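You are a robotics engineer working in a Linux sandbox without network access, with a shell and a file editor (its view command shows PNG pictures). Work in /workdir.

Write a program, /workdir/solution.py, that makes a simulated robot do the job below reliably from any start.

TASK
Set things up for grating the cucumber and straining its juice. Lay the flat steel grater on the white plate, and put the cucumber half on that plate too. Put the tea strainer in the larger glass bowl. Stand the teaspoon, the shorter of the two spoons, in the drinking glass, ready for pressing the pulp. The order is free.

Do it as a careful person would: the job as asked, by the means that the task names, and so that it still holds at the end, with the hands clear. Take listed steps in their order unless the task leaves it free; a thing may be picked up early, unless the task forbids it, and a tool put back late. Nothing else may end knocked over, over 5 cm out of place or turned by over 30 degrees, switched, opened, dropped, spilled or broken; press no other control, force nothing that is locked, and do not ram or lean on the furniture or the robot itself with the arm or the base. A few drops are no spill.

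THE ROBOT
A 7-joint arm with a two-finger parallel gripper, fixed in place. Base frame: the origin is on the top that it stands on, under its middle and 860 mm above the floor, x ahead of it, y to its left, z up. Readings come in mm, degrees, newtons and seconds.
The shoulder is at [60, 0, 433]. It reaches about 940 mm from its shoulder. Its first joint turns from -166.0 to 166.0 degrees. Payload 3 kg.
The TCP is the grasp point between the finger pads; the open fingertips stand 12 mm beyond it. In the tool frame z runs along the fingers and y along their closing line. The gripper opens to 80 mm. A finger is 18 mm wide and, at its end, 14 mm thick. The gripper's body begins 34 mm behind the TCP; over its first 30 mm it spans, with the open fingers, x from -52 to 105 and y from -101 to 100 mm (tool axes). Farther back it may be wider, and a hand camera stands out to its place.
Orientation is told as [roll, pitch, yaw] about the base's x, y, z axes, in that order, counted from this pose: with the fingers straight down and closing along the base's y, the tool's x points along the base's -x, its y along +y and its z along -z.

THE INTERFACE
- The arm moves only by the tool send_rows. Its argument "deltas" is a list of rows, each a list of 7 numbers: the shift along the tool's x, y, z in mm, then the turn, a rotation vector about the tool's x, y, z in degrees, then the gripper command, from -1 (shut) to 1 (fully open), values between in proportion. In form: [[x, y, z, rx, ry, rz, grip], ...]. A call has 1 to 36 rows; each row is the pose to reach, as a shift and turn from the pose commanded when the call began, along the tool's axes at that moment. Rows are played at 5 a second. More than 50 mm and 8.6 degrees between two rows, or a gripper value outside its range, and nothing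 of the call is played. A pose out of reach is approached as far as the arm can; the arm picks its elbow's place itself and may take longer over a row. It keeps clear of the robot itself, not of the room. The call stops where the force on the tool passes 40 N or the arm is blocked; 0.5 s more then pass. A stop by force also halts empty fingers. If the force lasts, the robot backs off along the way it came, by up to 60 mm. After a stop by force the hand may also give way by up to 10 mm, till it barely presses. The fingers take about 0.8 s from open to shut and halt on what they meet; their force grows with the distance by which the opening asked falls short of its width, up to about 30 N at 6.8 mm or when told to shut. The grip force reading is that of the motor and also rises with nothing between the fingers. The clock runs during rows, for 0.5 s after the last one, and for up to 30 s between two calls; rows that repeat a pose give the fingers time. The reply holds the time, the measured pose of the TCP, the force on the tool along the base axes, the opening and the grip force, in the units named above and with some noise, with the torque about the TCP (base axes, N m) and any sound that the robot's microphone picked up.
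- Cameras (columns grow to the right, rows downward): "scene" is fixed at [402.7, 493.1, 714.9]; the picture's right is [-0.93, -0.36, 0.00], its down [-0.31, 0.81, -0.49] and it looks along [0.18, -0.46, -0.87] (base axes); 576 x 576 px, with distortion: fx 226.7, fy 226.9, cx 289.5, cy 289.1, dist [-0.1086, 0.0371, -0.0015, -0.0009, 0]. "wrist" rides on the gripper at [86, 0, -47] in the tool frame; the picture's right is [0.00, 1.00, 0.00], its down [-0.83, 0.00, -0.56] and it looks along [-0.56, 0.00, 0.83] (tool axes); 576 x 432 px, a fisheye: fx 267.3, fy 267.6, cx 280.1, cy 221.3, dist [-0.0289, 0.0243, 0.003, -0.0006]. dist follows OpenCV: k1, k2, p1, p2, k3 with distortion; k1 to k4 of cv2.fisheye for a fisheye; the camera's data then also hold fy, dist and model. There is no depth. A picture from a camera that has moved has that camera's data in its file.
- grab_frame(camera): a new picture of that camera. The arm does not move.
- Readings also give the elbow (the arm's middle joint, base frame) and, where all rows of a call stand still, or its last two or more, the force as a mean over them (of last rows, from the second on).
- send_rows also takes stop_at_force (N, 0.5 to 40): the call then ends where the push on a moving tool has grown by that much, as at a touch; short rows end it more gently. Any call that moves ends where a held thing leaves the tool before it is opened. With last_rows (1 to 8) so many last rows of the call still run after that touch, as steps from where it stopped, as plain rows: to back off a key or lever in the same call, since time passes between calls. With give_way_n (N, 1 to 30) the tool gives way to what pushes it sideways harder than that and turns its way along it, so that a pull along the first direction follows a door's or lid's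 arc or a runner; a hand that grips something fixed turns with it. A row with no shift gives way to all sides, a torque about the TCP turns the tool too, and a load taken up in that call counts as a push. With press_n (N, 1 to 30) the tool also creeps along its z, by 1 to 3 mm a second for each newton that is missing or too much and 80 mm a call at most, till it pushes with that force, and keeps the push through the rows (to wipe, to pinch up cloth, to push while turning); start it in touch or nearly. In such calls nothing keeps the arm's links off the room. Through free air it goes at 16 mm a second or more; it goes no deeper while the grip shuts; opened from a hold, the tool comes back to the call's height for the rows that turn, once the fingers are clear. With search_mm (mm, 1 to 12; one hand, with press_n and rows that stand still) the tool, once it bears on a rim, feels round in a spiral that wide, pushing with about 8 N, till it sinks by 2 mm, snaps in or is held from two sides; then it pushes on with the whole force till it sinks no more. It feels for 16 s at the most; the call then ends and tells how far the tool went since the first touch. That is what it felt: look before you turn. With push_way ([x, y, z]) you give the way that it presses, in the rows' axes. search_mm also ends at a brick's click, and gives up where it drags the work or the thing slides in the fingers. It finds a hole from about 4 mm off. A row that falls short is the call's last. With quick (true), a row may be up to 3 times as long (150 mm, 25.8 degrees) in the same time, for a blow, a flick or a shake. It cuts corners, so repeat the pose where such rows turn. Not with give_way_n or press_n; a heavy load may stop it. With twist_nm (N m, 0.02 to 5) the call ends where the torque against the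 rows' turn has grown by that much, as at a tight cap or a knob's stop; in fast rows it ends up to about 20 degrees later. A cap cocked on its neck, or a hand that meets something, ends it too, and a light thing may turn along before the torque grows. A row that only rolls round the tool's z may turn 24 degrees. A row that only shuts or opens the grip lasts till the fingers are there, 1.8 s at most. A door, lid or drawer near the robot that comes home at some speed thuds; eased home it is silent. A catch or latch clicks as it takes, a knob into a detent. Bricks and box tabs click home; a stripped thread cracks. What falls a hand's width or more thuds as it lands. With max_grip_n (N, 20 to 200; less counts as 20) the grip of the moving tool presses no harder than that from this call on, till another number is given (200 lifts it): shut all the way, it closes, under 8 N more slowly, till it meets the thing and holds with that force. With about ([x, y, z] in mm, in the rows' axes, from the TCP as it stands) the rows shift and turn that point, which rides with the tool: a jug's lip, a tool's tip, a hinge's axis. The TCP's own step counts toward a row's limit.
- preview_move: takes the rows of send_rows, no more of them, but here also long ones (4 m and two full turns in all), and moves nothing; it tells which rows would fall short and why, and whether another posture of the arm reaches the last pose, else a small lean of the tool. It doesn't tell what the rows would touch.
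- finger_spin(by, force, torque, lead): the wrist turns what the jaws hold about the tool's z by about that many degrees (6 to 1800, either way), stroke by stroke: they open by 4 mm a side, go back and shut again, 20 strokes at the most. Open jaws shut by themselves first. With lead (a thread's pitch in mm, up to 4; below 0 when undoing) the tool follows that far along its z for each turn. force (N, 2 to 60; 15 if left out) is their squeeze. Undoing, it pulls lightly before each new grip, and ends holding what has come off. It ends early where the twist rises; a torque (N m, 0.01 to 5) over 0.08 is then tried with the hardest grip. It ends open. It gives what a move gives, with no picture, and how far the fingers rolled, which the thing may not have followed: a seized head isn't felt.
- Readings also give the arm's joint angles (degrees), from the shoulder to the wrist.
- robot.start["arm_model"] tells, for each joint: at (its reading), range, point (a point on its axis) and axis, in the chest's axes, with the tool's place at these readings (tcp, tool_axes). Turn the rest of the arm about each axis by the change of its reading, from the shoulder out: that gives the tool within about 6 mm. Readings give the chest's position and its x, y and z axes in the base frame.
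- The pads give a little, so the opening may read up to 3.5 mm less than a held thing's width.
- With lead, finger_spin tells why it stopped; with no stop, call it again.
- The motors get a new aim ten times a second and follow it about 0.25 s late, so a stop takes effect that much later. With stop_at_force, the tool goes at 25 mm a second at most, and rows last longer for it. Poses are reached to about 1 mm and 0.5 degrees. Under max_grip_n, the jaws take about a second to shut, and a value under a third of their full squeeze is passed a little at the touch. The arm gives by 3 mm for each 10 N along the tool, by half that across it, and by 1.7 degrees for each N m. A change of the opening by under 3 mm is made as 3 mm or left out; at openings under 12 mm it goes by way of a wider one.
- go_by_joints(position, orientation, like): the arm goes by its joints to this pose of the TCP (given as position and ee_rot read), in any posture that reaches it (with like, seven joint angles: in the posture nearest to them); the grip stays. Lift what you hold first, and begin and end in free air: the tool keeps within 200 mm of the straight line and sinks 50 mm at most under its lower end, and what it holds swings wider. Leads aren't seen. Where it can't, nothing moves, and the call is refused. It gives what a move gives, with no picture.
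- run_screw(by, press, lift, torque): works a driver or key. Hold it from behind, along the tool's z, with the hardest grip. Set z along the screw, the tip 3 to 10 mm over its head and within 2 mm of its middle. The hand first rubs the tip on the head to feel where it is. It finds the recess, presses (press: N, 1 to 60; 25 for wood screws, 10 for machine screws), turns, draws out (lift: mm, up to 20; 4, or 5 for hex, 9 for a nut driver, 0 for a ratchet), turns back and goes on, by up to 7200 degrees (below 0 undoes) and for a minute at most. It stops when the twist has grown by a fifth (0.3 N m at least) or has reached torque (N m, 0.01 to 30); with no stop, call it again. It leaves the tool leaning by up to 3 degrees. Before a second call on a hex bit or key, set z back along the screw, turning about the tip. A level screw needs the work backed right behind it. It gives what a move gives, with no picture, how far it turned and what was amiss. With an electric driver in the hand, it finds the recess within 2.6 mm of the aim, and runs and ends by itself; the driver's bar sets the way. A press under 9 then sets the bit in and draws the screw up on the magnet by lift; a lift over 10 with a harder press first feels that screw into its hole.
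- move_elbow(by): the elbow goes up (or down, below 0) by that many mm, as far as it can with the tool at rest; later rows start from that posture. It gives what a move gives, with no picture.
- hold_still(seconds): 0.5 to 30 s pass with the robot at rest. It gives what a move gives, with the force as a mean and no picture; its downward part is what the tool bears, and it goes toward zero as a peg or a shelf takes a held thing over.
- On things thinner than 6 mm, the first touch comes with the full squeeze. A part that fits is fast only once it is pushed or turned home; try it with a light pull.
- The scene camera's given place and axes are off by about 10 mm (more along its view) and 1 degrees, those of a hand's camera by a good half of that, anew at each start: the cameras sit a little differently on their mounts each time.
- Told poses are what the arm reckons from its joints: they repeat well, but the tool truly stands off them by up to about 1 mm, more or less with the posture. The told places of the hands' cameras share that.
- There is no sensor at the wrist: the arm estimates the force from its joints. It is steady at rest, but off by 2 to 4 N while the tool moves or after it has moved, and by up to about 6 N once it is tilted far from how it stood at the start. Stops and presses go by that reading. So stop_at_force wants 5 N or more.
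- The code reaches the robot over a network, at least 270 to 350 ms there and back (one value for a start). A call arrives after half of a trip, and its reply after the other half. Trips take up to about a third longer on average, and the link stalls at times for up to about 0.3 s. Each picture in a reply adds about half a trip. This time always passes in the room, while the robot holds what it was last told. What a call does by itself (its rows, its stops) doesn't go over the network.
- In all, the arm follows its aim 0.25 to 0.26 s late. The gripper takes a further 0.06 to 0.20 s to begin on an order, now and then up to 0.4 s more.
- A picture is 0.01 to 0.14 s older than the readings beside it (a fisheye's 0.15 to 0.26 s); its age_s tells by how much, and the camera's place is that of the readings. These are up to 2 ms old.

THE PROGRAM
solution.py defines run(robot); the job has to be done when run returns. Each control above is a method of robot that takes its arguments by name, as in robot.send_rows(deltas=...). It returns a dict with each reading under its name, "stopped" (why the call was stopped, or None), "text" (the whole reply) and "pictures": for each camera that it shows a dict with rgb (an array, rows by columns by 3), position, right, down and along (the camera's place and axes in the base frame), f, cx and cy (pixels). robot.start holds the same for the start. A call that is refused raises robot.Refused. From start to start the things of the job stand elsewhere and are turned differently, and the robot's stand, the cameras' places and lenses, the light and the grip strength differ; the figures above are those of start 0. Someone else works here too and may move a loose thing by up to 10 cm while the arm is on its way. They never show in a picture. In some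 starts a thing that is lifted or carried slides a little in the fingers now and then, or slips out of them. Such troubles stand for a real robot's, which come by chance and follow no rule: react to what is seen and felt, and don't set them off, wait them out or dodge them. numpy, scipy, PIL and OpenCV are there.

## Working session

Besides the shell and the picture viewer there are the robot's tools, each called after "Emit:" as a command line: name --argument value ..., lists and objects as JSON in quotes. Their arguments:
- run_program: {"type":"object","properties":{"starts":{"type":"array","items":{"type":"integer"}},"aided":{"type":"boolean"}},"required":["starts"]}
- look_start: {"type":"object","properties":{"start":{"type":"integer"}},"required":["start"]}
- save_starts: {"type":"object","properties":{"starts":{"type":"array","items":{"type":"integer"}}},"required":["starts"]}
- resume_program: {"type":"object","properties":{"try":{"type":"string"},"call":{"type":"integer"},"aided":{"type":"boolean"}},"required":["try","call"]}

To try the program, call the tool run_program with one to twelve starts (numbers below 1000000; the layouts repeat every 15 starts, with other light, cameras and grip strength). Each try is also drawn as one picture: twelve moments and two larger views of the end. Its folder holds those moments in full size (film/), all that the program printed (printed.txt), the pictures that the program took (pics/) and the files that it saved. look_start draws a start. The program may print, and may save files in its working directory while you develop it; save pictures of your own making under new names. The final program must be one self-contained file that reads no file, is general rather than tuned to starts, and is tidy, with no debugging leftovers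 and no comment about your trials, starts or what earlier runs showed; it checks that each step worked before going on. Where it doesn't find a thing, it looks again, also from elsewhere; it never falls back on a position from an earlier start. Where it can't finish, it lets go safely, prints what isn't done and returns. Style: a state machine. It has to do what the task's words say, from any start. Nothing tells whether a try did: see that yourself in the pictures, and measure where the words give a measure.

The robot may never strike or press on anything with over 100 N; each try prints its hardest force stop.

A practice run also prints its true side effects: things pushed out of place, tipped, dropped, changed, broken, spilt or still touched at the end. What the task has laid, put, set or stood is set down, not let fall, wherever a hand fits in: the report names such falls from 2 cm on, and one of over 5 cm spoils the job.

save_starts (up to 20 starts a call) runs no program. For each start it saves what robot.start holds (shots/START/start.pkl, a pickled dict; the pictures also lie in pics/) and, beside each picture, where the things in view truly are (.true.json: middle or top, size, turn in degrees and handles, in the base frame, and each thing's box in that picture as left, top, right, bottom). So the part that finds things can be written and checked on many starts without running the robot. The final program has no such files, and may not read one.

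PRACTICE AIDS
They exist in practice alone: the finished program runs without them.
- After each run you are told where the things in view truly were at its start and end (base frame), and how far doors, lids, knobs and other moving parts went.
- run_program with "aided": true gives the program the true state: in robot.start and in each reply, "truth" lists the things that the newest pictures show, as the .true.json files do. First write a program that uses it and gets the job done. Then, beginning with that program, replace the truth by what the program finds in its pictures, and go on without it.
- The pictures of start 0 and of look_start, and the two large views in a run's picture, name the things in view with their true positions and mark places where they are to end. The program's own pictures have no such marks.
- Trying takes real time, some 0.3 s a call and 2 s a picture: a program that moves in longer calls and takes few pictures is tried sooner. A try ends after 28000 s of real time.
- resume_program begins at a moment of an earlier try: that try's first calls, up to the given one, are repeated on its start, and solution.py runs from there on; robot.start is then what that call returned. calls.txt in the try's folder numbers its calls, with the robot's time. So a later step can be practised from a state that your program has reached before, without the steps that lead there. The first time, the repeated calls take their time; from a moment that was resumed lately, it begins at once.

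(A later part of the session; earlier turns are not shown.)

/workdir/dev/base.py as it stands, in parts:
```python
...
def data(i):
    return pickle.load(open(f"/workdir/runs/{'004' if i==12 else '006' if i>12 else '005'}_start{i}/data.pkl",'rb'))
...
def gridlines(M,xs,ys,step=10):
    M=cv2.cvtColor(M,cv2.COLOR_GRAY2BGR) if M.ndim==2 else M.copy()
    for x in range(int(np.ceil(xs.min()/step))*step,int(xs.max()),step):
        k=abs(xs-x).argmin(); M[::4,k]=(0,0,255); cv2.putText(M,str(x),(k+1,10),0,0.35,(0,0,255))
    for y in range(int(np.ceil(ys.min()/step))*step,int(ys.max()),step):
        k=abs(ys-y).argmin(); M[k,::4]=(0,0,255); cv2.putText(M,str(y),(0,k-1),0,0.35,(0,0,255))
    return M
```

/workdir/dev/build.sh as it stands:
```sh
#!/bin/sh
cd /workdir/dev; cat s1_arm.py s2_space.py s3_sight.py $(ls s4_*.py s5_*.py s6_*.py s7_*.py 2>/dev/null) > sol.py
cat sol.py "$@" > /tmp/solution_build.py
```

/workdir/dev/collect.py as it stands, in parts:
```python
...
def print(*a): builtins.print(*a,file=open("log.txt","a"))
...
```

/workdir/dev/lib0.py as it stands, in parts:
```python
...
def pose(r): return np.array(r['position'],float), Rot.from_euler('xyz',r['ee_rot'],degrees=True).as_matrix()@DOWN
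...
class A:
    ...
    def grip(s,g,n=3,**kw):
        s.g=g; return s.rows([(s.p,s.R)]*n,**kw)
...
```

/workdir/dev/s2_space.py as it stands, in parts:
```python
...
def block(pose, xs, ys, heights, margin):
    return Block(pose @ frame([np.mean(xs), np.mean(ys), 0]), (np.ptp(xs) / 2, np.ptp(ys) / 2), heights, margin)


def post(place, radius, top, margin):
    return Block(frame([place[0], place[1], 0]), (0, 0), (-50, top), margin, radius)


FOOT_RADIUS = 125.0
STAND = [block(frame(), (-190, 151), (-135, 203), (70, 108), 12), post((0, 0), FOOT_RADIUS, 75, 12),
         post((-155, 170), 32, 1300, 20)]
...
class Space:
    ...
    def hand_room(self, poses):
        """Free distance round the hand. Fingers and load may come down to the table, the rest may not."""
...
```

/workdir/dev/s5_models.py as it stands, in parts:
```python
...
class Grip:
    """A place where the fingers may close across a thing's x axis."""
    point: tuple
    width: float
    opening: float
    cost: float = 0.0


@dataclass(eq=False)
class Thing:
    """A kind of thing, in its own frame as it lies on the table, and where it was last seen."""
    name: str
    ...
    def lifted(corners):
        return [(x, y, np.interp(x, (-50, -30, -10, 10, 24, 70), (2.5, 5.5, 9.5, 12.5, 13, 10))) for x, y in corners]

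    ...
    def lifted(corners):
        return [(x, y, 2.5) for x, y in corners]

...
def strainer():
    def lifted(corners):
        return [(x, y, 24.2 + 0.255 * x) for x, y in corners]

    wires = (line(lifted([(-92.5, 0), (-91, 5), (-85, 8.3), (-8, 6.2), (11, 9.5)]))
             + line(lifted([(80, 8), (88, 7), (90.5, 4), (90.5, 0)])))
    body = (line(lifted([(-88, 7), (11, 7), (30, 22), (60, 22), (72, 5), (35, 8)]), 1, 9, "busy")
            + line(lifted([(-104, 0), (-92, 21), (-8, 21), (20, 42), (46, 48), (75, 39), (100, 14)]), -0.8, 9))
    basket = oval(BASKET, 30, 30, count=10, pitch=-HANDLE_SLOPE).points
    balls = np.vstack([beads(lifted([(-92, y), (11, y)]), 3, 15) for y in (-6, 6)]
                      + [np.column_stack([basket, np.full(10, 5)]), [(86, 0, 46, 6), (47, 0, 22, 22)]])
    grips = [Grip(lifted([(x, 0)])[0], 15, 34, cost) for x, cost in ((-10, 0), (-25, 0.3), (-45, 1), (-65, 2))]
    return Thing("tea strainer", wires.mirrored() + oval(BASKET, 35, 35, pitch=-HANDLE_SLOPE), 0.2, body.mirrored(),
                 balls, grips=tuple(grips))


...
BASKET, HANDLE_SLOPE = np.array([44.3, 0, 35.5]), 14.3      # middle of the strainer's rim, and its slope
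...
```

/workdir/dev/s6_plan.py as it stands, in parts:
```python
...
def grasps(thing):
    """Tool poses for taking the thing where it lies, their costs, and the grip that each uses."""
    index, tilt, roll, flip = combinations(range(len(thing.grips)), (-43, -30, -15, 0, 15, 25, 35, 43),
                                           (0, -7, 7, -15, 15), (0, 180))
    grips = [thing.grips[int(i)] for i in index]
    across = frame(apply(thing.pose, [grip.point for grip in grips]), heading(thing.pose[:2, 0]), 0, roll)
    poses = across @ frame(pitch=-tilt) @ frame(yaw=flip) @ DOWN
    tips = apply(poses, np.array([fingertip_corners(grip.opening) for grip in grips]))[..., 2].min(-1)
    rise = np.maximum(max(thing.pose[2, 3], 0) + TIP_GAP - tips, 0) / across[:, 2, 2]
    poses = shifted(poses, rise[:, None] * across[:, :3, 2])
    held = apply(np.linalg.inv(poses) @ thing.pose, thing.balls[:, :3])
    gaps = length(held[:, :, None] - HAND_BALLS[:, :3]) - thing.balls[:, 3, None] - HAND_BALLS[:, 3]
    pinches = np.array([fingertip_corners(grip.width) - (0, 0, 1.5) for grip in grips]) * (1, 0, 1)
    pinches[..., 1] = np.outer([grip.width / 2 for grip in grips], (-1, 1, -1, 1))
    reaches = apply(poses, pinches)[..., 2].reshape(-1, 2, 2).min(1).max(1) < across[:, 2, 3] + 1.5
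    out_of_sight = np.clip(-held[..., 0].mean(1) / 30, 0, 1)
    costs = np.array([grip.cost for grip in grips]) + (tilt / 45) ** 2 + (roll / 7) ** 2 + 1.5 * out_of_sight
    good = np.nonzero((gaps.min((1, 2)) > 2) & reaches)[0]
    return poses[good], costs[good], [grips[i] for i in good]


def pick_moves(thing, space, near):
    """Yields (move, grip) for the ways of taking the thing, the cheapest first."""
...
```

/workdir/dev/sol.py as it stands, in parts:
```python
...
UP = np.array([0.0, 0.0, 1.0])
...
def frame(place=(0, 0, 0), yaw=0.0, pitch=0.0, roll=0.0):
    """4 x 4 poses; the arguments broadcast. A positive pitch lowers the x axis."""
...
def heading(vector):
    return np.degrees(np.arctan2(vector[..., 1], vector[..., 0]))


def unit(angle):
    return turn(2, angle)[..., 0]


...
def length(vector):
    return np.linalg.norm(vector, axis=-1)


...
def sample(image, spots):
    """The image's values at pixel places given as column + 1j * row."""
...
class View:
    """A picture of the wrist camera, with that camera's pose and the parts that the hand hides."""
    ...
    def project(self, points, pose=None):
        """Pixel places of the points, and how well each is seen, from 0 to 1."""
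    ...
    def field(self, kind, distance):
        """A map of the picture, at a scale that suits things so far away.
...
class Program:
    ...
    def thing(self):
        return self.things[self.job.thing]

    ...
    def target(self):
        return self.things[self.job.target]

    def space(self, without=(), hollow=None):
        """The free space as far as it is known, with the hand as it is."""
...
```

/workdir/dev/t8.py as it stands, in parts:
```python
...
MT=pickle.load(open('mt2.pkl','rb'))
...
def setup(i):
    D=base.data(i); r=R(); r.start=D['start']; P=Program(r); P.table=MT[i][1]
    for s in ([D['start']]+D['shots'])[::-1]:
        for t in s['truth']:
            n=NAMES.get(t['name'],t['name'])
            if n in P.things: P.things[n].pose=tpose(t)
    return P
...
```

View /tmp/a.png

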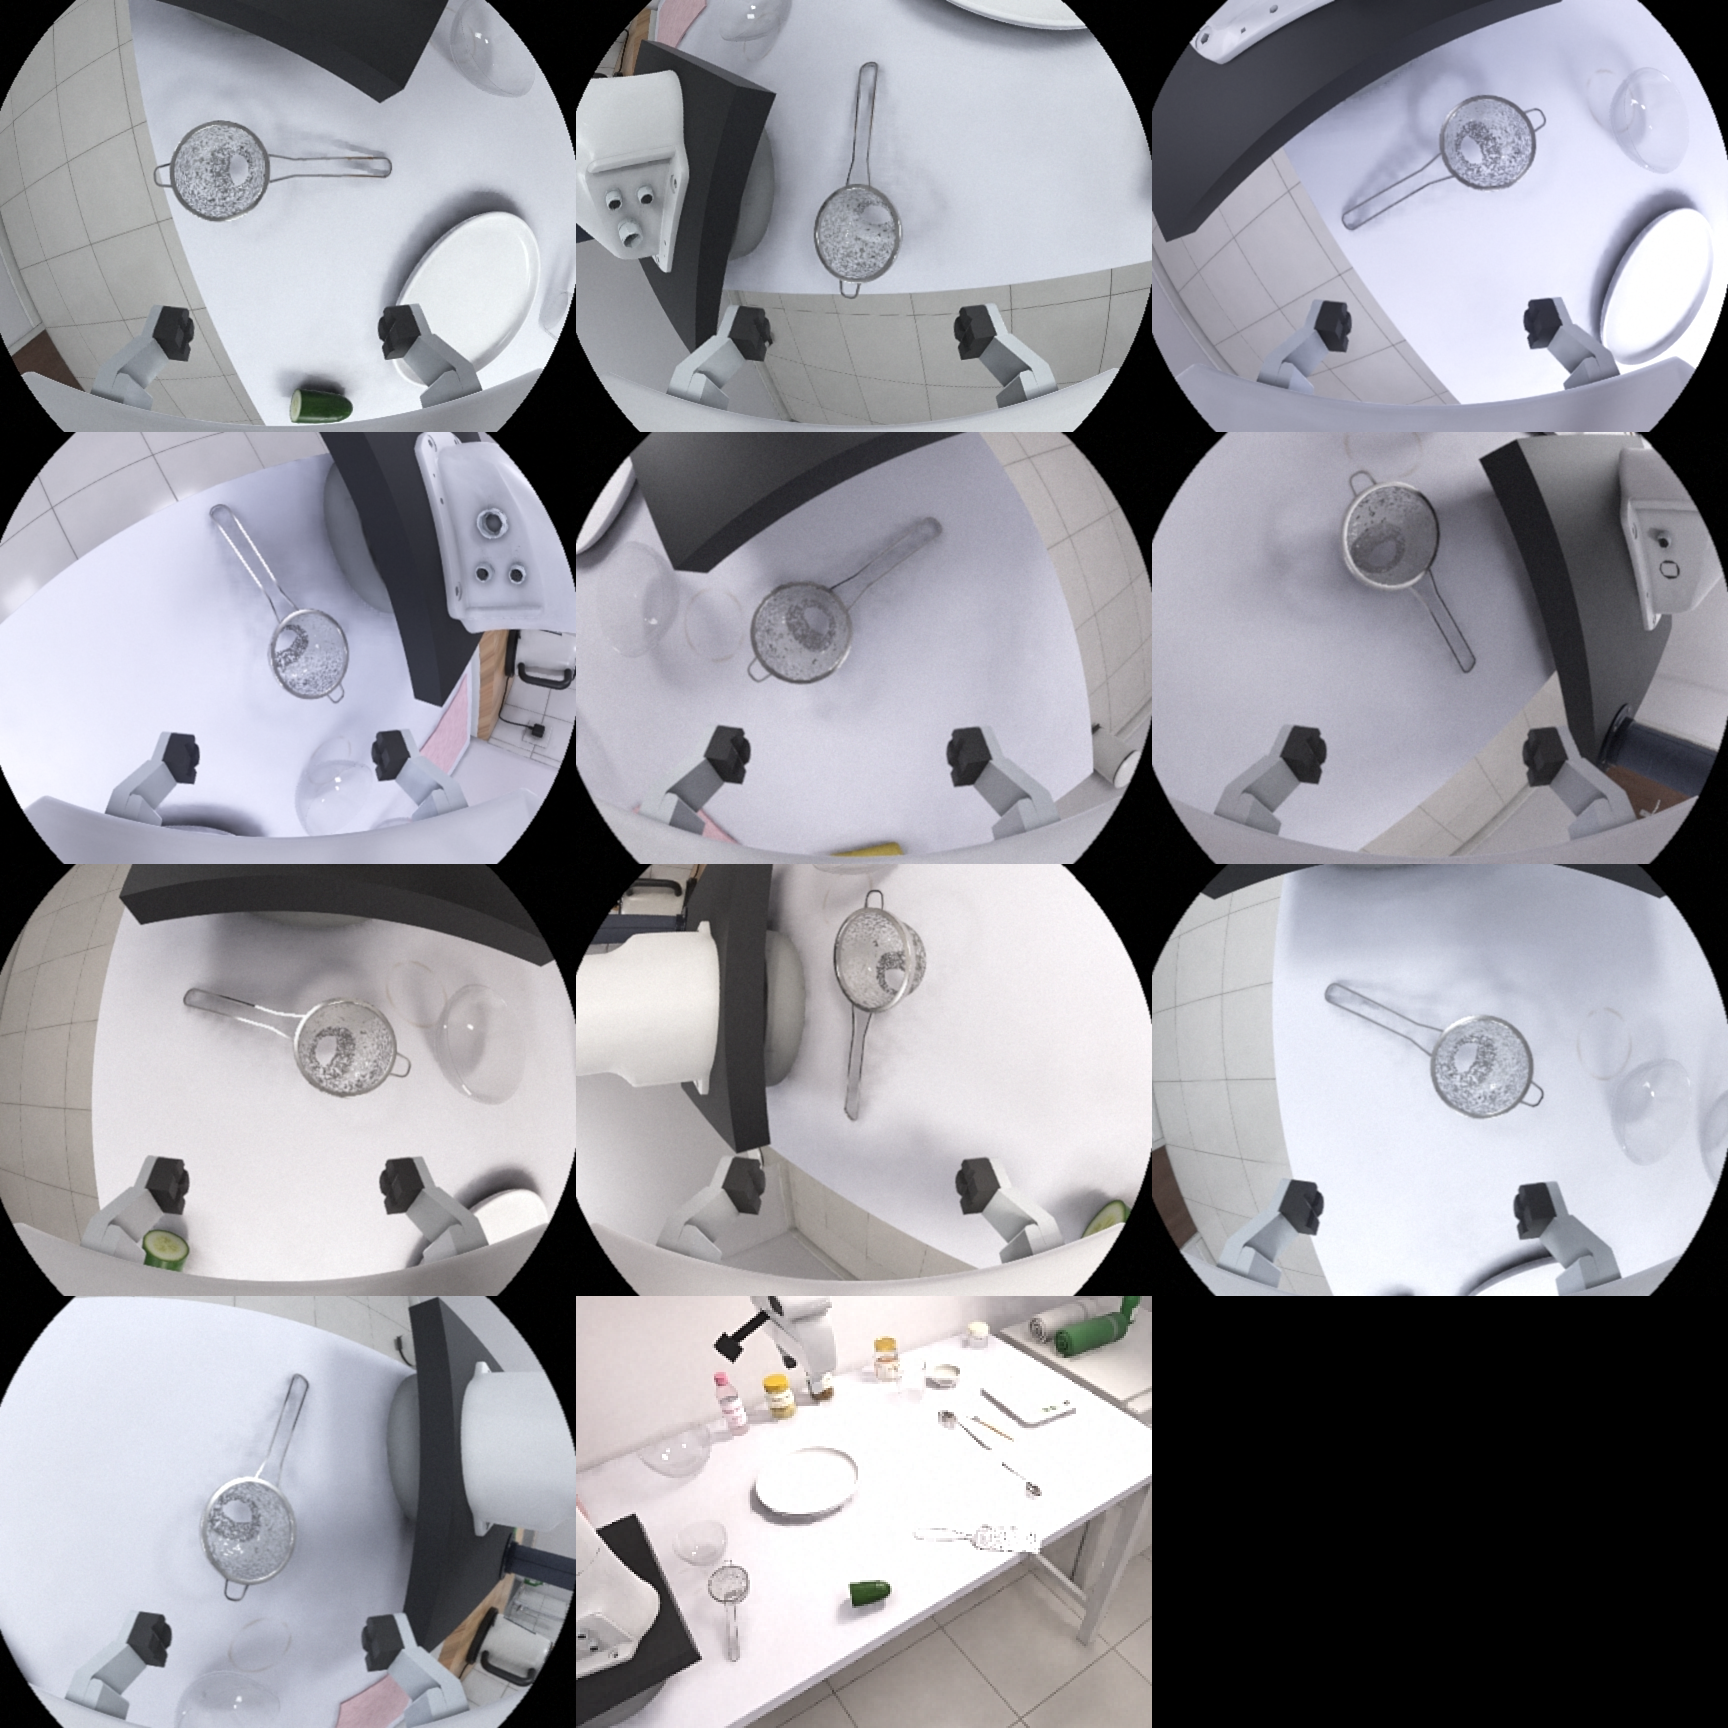

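```bash
cd /workdir/dev && cat > ped.py <<'E'
from t8 import *
r=lambda a,b: np.arange(a,b,1.0*np.sign(b-a))
zs=r(260,-10)
secs={'x+':(r(60,200),lambda u,t:(u,t),np.arange(-110,190,30),(0,1,0)),'y-':(r(-60,-200),lambda u,t:(t,u),np.arange(-120,140,26),(1,0,0)),'y+':(r(120,260),lambda u,t:(t,u),np.arange(-80,140,22),(1,0,0))}
A={k:0 for k in secs};N={k:0 for k in secs}; A['r']=N['r']=0
for i in range(15):
    D=base.data(i)
    for s in D['shots']:
        if s['tag'] in('scene','fingers'): continue
        v=View(s['pic'],s['pose'],s['width'],MT[i][0])
        if length(v.place[:2])>420 : continue
        f=v.field('edges',350)
        def add(k,P,d):
            P=P.astype(np.float32); sp,seen=v.project(P); st=v.project(P+np.float32(d))[0]-sp+1e-6
            A[k]=A[k]+seen*np.clip((sample(f,sp)*st.conj()/st).real,0,1); N[k]=N[k]+seen
        for k,(us,fn,ts,d) in secs.items():
            for t in ts: add(k,np.stack(np.broadcast_arrays(*fn(us[None],t),zs[:,None]),-1),d)
        for a in range(-120,60,20): add('r',r(60,200)[None,:,None]*unit(a)+zs[:,None,None]*UP,unit(a+90))
ims=[]
for k in A:
    M=A[k]/N[k]; M=cv2.resize(M/M.max()*255,None,fx=3,fy=3).astype(np.uint8); us=secs[k][0] if k in secs else r(60,200)
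    ims.append(base.gridlines(M,np.linspace(us[0],us[-1],M.shape[1]),np.linspace(zs[0],zs[-1],M.shape[0]),20))
cv2.imwrite('/tmp/a.png',np.hstack(ims))
E
python ped.py
```

```text
/workdir/dev/ped.py:21: RuntimeWarning: invalid value encountered in divide
  M=A[k]/N[k]; M=cv2.resize(M/M.max()*255,None,fx=3,fy=3).astype(np.uint8); us=secs[k][0] if k in secs else r(60,200)
/workdir/dev/ped.py:21: RuntimeWarning: invalid value encountered in cast
  M=A[k]/N[k]; M=cv2.resize(M/M.max()*255,None,fx=3,fy=3).astype(np.uint8); us=secs[k][0] if k in secs else r(60,200)
```

View /tmp/a.png

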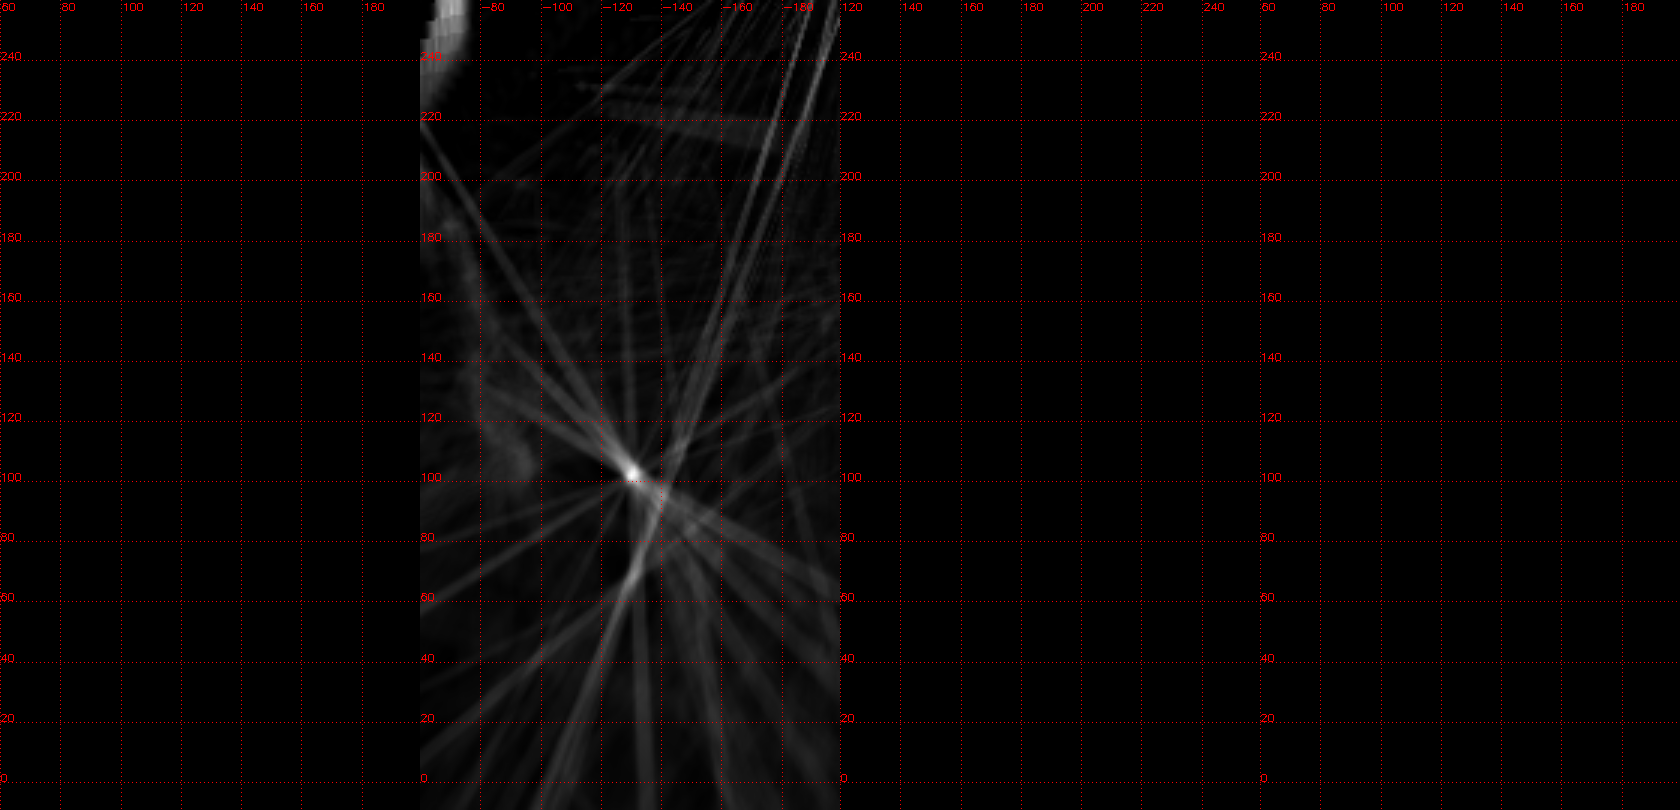

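```bash
cd /workdir/dev && sed -i 's|M=A\[k\]/N\[k\];|M=A[k]/(N[k]+0.2*N[k].max());|' ped.py && python ped.py
```

```text
(no output)
```

View /tmp/a.png

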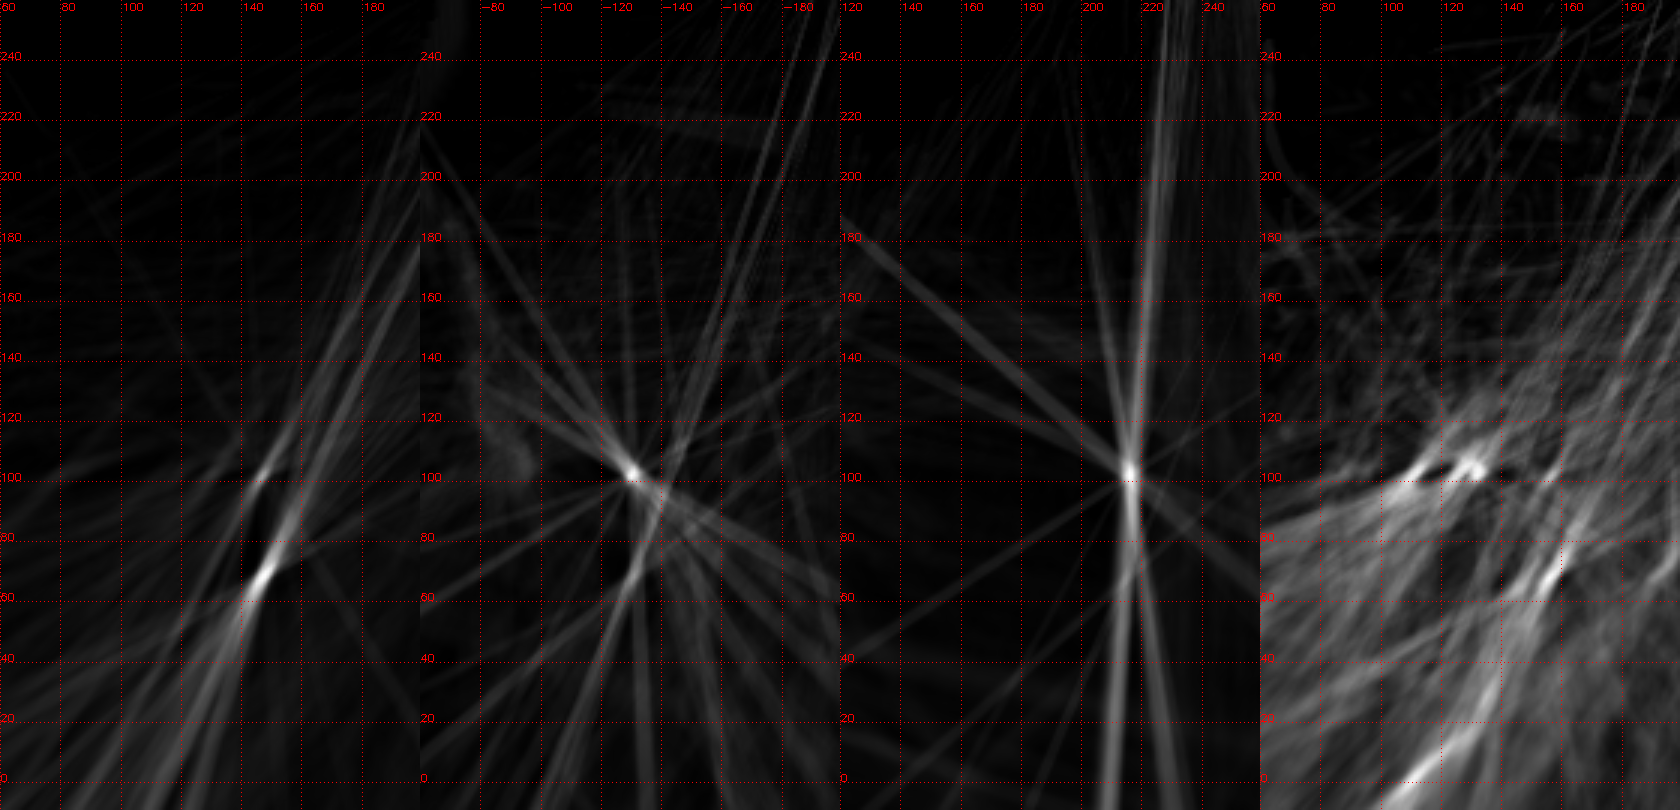

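```bash
cd /workdir/dev; python - <<'E'
s=open('s2_space.py').read()
s=s.replace("FOOT_RADIUS = 125.0","FOOT_RADIUS = 138.0").replace("block(frame(), (-190, 151), (-135, 203), (70, 108), 12), post((0, 0), FOOT_RADIUS, 75, 12)","block(frame(), (-190, 147), (-130, 216), (68, 103), 7), post((0, 0), FOOT_RADIUS, 70, 7)")
open('s2_space.py','w').write(s)
s=open('s5_models.py').read()
s=s.replace('''    """A place where the fingers may close across a thing's x axis."""''','''    """A place where the fingers may close: along a thing's y axis, turned by yaw."""''').replace("    cost: float = 0.0\n\n\n@dataclass(eq=False)\nclass Thing","    cost: float = 0.0\n    yaw: float = 0.0\n\n\n@dataclass(eq=False)\nclass Thing")
s=s.replace('''(-65, 2))]
''','''(-65, 2))]
    grips += [Grip(BASKET + (0, 0, 1), 70, 80, 4, yaw) for yaw in (-50, -35, 35, 50)]
    grips += [Grip(lifted([(BASKET + 33 * unit(way))[:2]])[0], 2, 26, 4, way - 90) for way in (-55, -35, 35, 55)]
''')
open('s5_models.py','w').write(s)
s=open('s6_plan.py').read()
s=s.replace("heading(thing.pose[:2, 0]), 0, roll)","\n                   heading(thing.pose[:2, 0]) + np.array([grip.yaw for grip in grips]), 0, roll)").replace("grips]), \n","grips]),\n")
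open('s6_plan.py','w').write(s)
E
./build.sh; cat > t9.py <<'E'
from t8 import *
for i in (2,5,10,12):
    P=setup(i); P.job=P.jobs[2]
    L=list(pick_moves(P.thing,P.space([P.thing]),P.arm.joints)); print(i,len(L))
    for m,g in L[:5]: print('   ',np.round(g.point),g.width,g.yaw,round(m.cost,1),'tilt',np.degrees(np.arccos(-m.pose[2,2])).round(),m.posture.round(),replace(P.space([P.thing]),opening=g.opening).hand_room(m.pose).round(1))
P=setup(8); P.job=P.jobs[3]; print(P.target.pose[:3,3],length(P.target.pose[:2,3]-[60,0]),P.thing.pose[:3,3],heading(P.thing.pose[:2,0]))
for m,g in pick_moves(P.thing,P.space([P.thing]),P.arm.joints):
    gg=np.linalg.inv(P.thing.pose)@m.pose; z=gg[:3,2]; print(g.point,np.degrees(np.arctan2(z[0],-z[2])).round(),round(m.cost,1),end='; ')
E
python t9.py
```

```text
2 199
    [44.  0. 36.] 70 50 5.0 tilt 30.0 [-82.  14.  -4. 162.  12.  35.  -0.] 20.0
    [ 71. -19.  42.] 2 -125 5.0 tilt 35.0 [-85.  15.  -7. 158.   3.  42.  -2.] 31.6
    [ 71. -19.  42.] 2 -125 5.1 tilt 25.0 [-74.  10. -17. 166.   8.  29.  -6.] 13.4
    [44.  0. 36.] 70 35 5.1 tilt 30.0 [-85.  13.  -5. 163.  23.  34.   1.] 22.7
    [ 63. -27.  40.] 2 -145 5.1 tilt 35.0 [-94.  14.  -4. 161.  15.  40.   1.] 24.7
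5 80
    [44.  0. 36.] 70 -50 5.4 tilt 43.0 [-67.  18.  -9. 158. -22.  46.  -6.] 12.1
    [ 71. -19.  42.] 2 -125 5.6 tilt 30.0 [-101.   11.    5.  164.   24.   34. -174.] 5.5
    [71. 19. 42.] 2 -55 5.8 tilt 43.0 [-65.  16.  -7. 159. -14.  47.  -5.] 4.3
    [44.  0. 36.] 70 -50 5.8 tilt 30.0 [-28.  18. -46. 169.   1.  27. -26.] 4.8
    [ 63. -27.  40.] 2 -145 6.1 tilt 30.0 [-105.   12.    5.  165.   39.   32. -174.] 3.4
10 111
    [44.  0. 36.] 70 35 4.9 tilt 30.0 [ 63.  18.   7. 152.  17.  38.  10.] 13.5
    [44.  0. 36.] 70 50 4.9 tilt 30.0 [ 70.  19.   3. 151.   9.  40.   6.] 8.6
    [ 71. -19.  42.] 2 -125 4.9 tilt 35.0 [ 69.  20.   0. 147.   4.  48.   2.] 14.7
    [ 71. -19.  42.] 2 -125 5.0 tilt 25.0 [ 65.  15.   5. 156.   2.  34.   3.] 4.6
    [ 63. -27.  40.] 2 -145 5.1 tilt 35.0 [ 60.  19.   4. 151.  14.  45.   7.] 8.8
12 87
    [44.  0. 36.] 70 -35 5.6 tilt 30.0 [ 34.  11. -19. 171. -12.  28.  -7.] 7.7
    [63. 27. 40.] 2 -35 6.0 tilt 43.0 [ 20.  15.   2. 161. -11.  46.   0.] 1.7
    [44.  0. 36.] 70 -50 6.1 tilt 30.0 [  3.  11.   4. 169. -12.  30.   1.] 1.2
    [71. 19. 42.] 2 -55 6.1 tilt 43.0 [ 13.  16.   2. 159.   1.  48.   1.] 0.4
    [44.  0. 36.] 70 -50 6.2 tilt 43.0 [ 11.  17.  -1. 159.  -7.  47.  -1.] 0.0
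[820. 437.   0.] 876.6806716245089 [851. 197.   0.] 176.0
(15, 0, 12.7) -15.0 2.4; (15, 0, 12.7) -30.0 2.7; (15, 0, 12.7) -15.0 2.8; (-5, 0, 10.3) -30.0 2.9; (15, 0, 12.7) -15.0 3.4; (15, 0, 12.7) -15.0 3.5; (15, 0, 12.7) -30.0 3.7; (15, 0, 12.7) -15.0 3.7; (15, 0, 12.7) -30.0 3.8; (15, 0, 12.7) -15.0 3.8; (-5, 0, 10.3) -30.0 3.9; (-5, 0, 10.3) -30.0 4.1; (-26, 0, 6.3) -30.0 5.2; (-5, 0, 10.3) -16.0 6.9; (15, 0, 12.7) -16.0 7.2; (15, 0, 12.7) -16.0 7.3; (-5, 0, 10.3) -16.0 7.9; (15, 0, 12.7) -31.0 8.2; (15, 0, 12.7) -31.0 8.4; (-5, 0, 10.3) -31.0 8.5; (-5, 0, 10.3) -31.0 9.0; 
```

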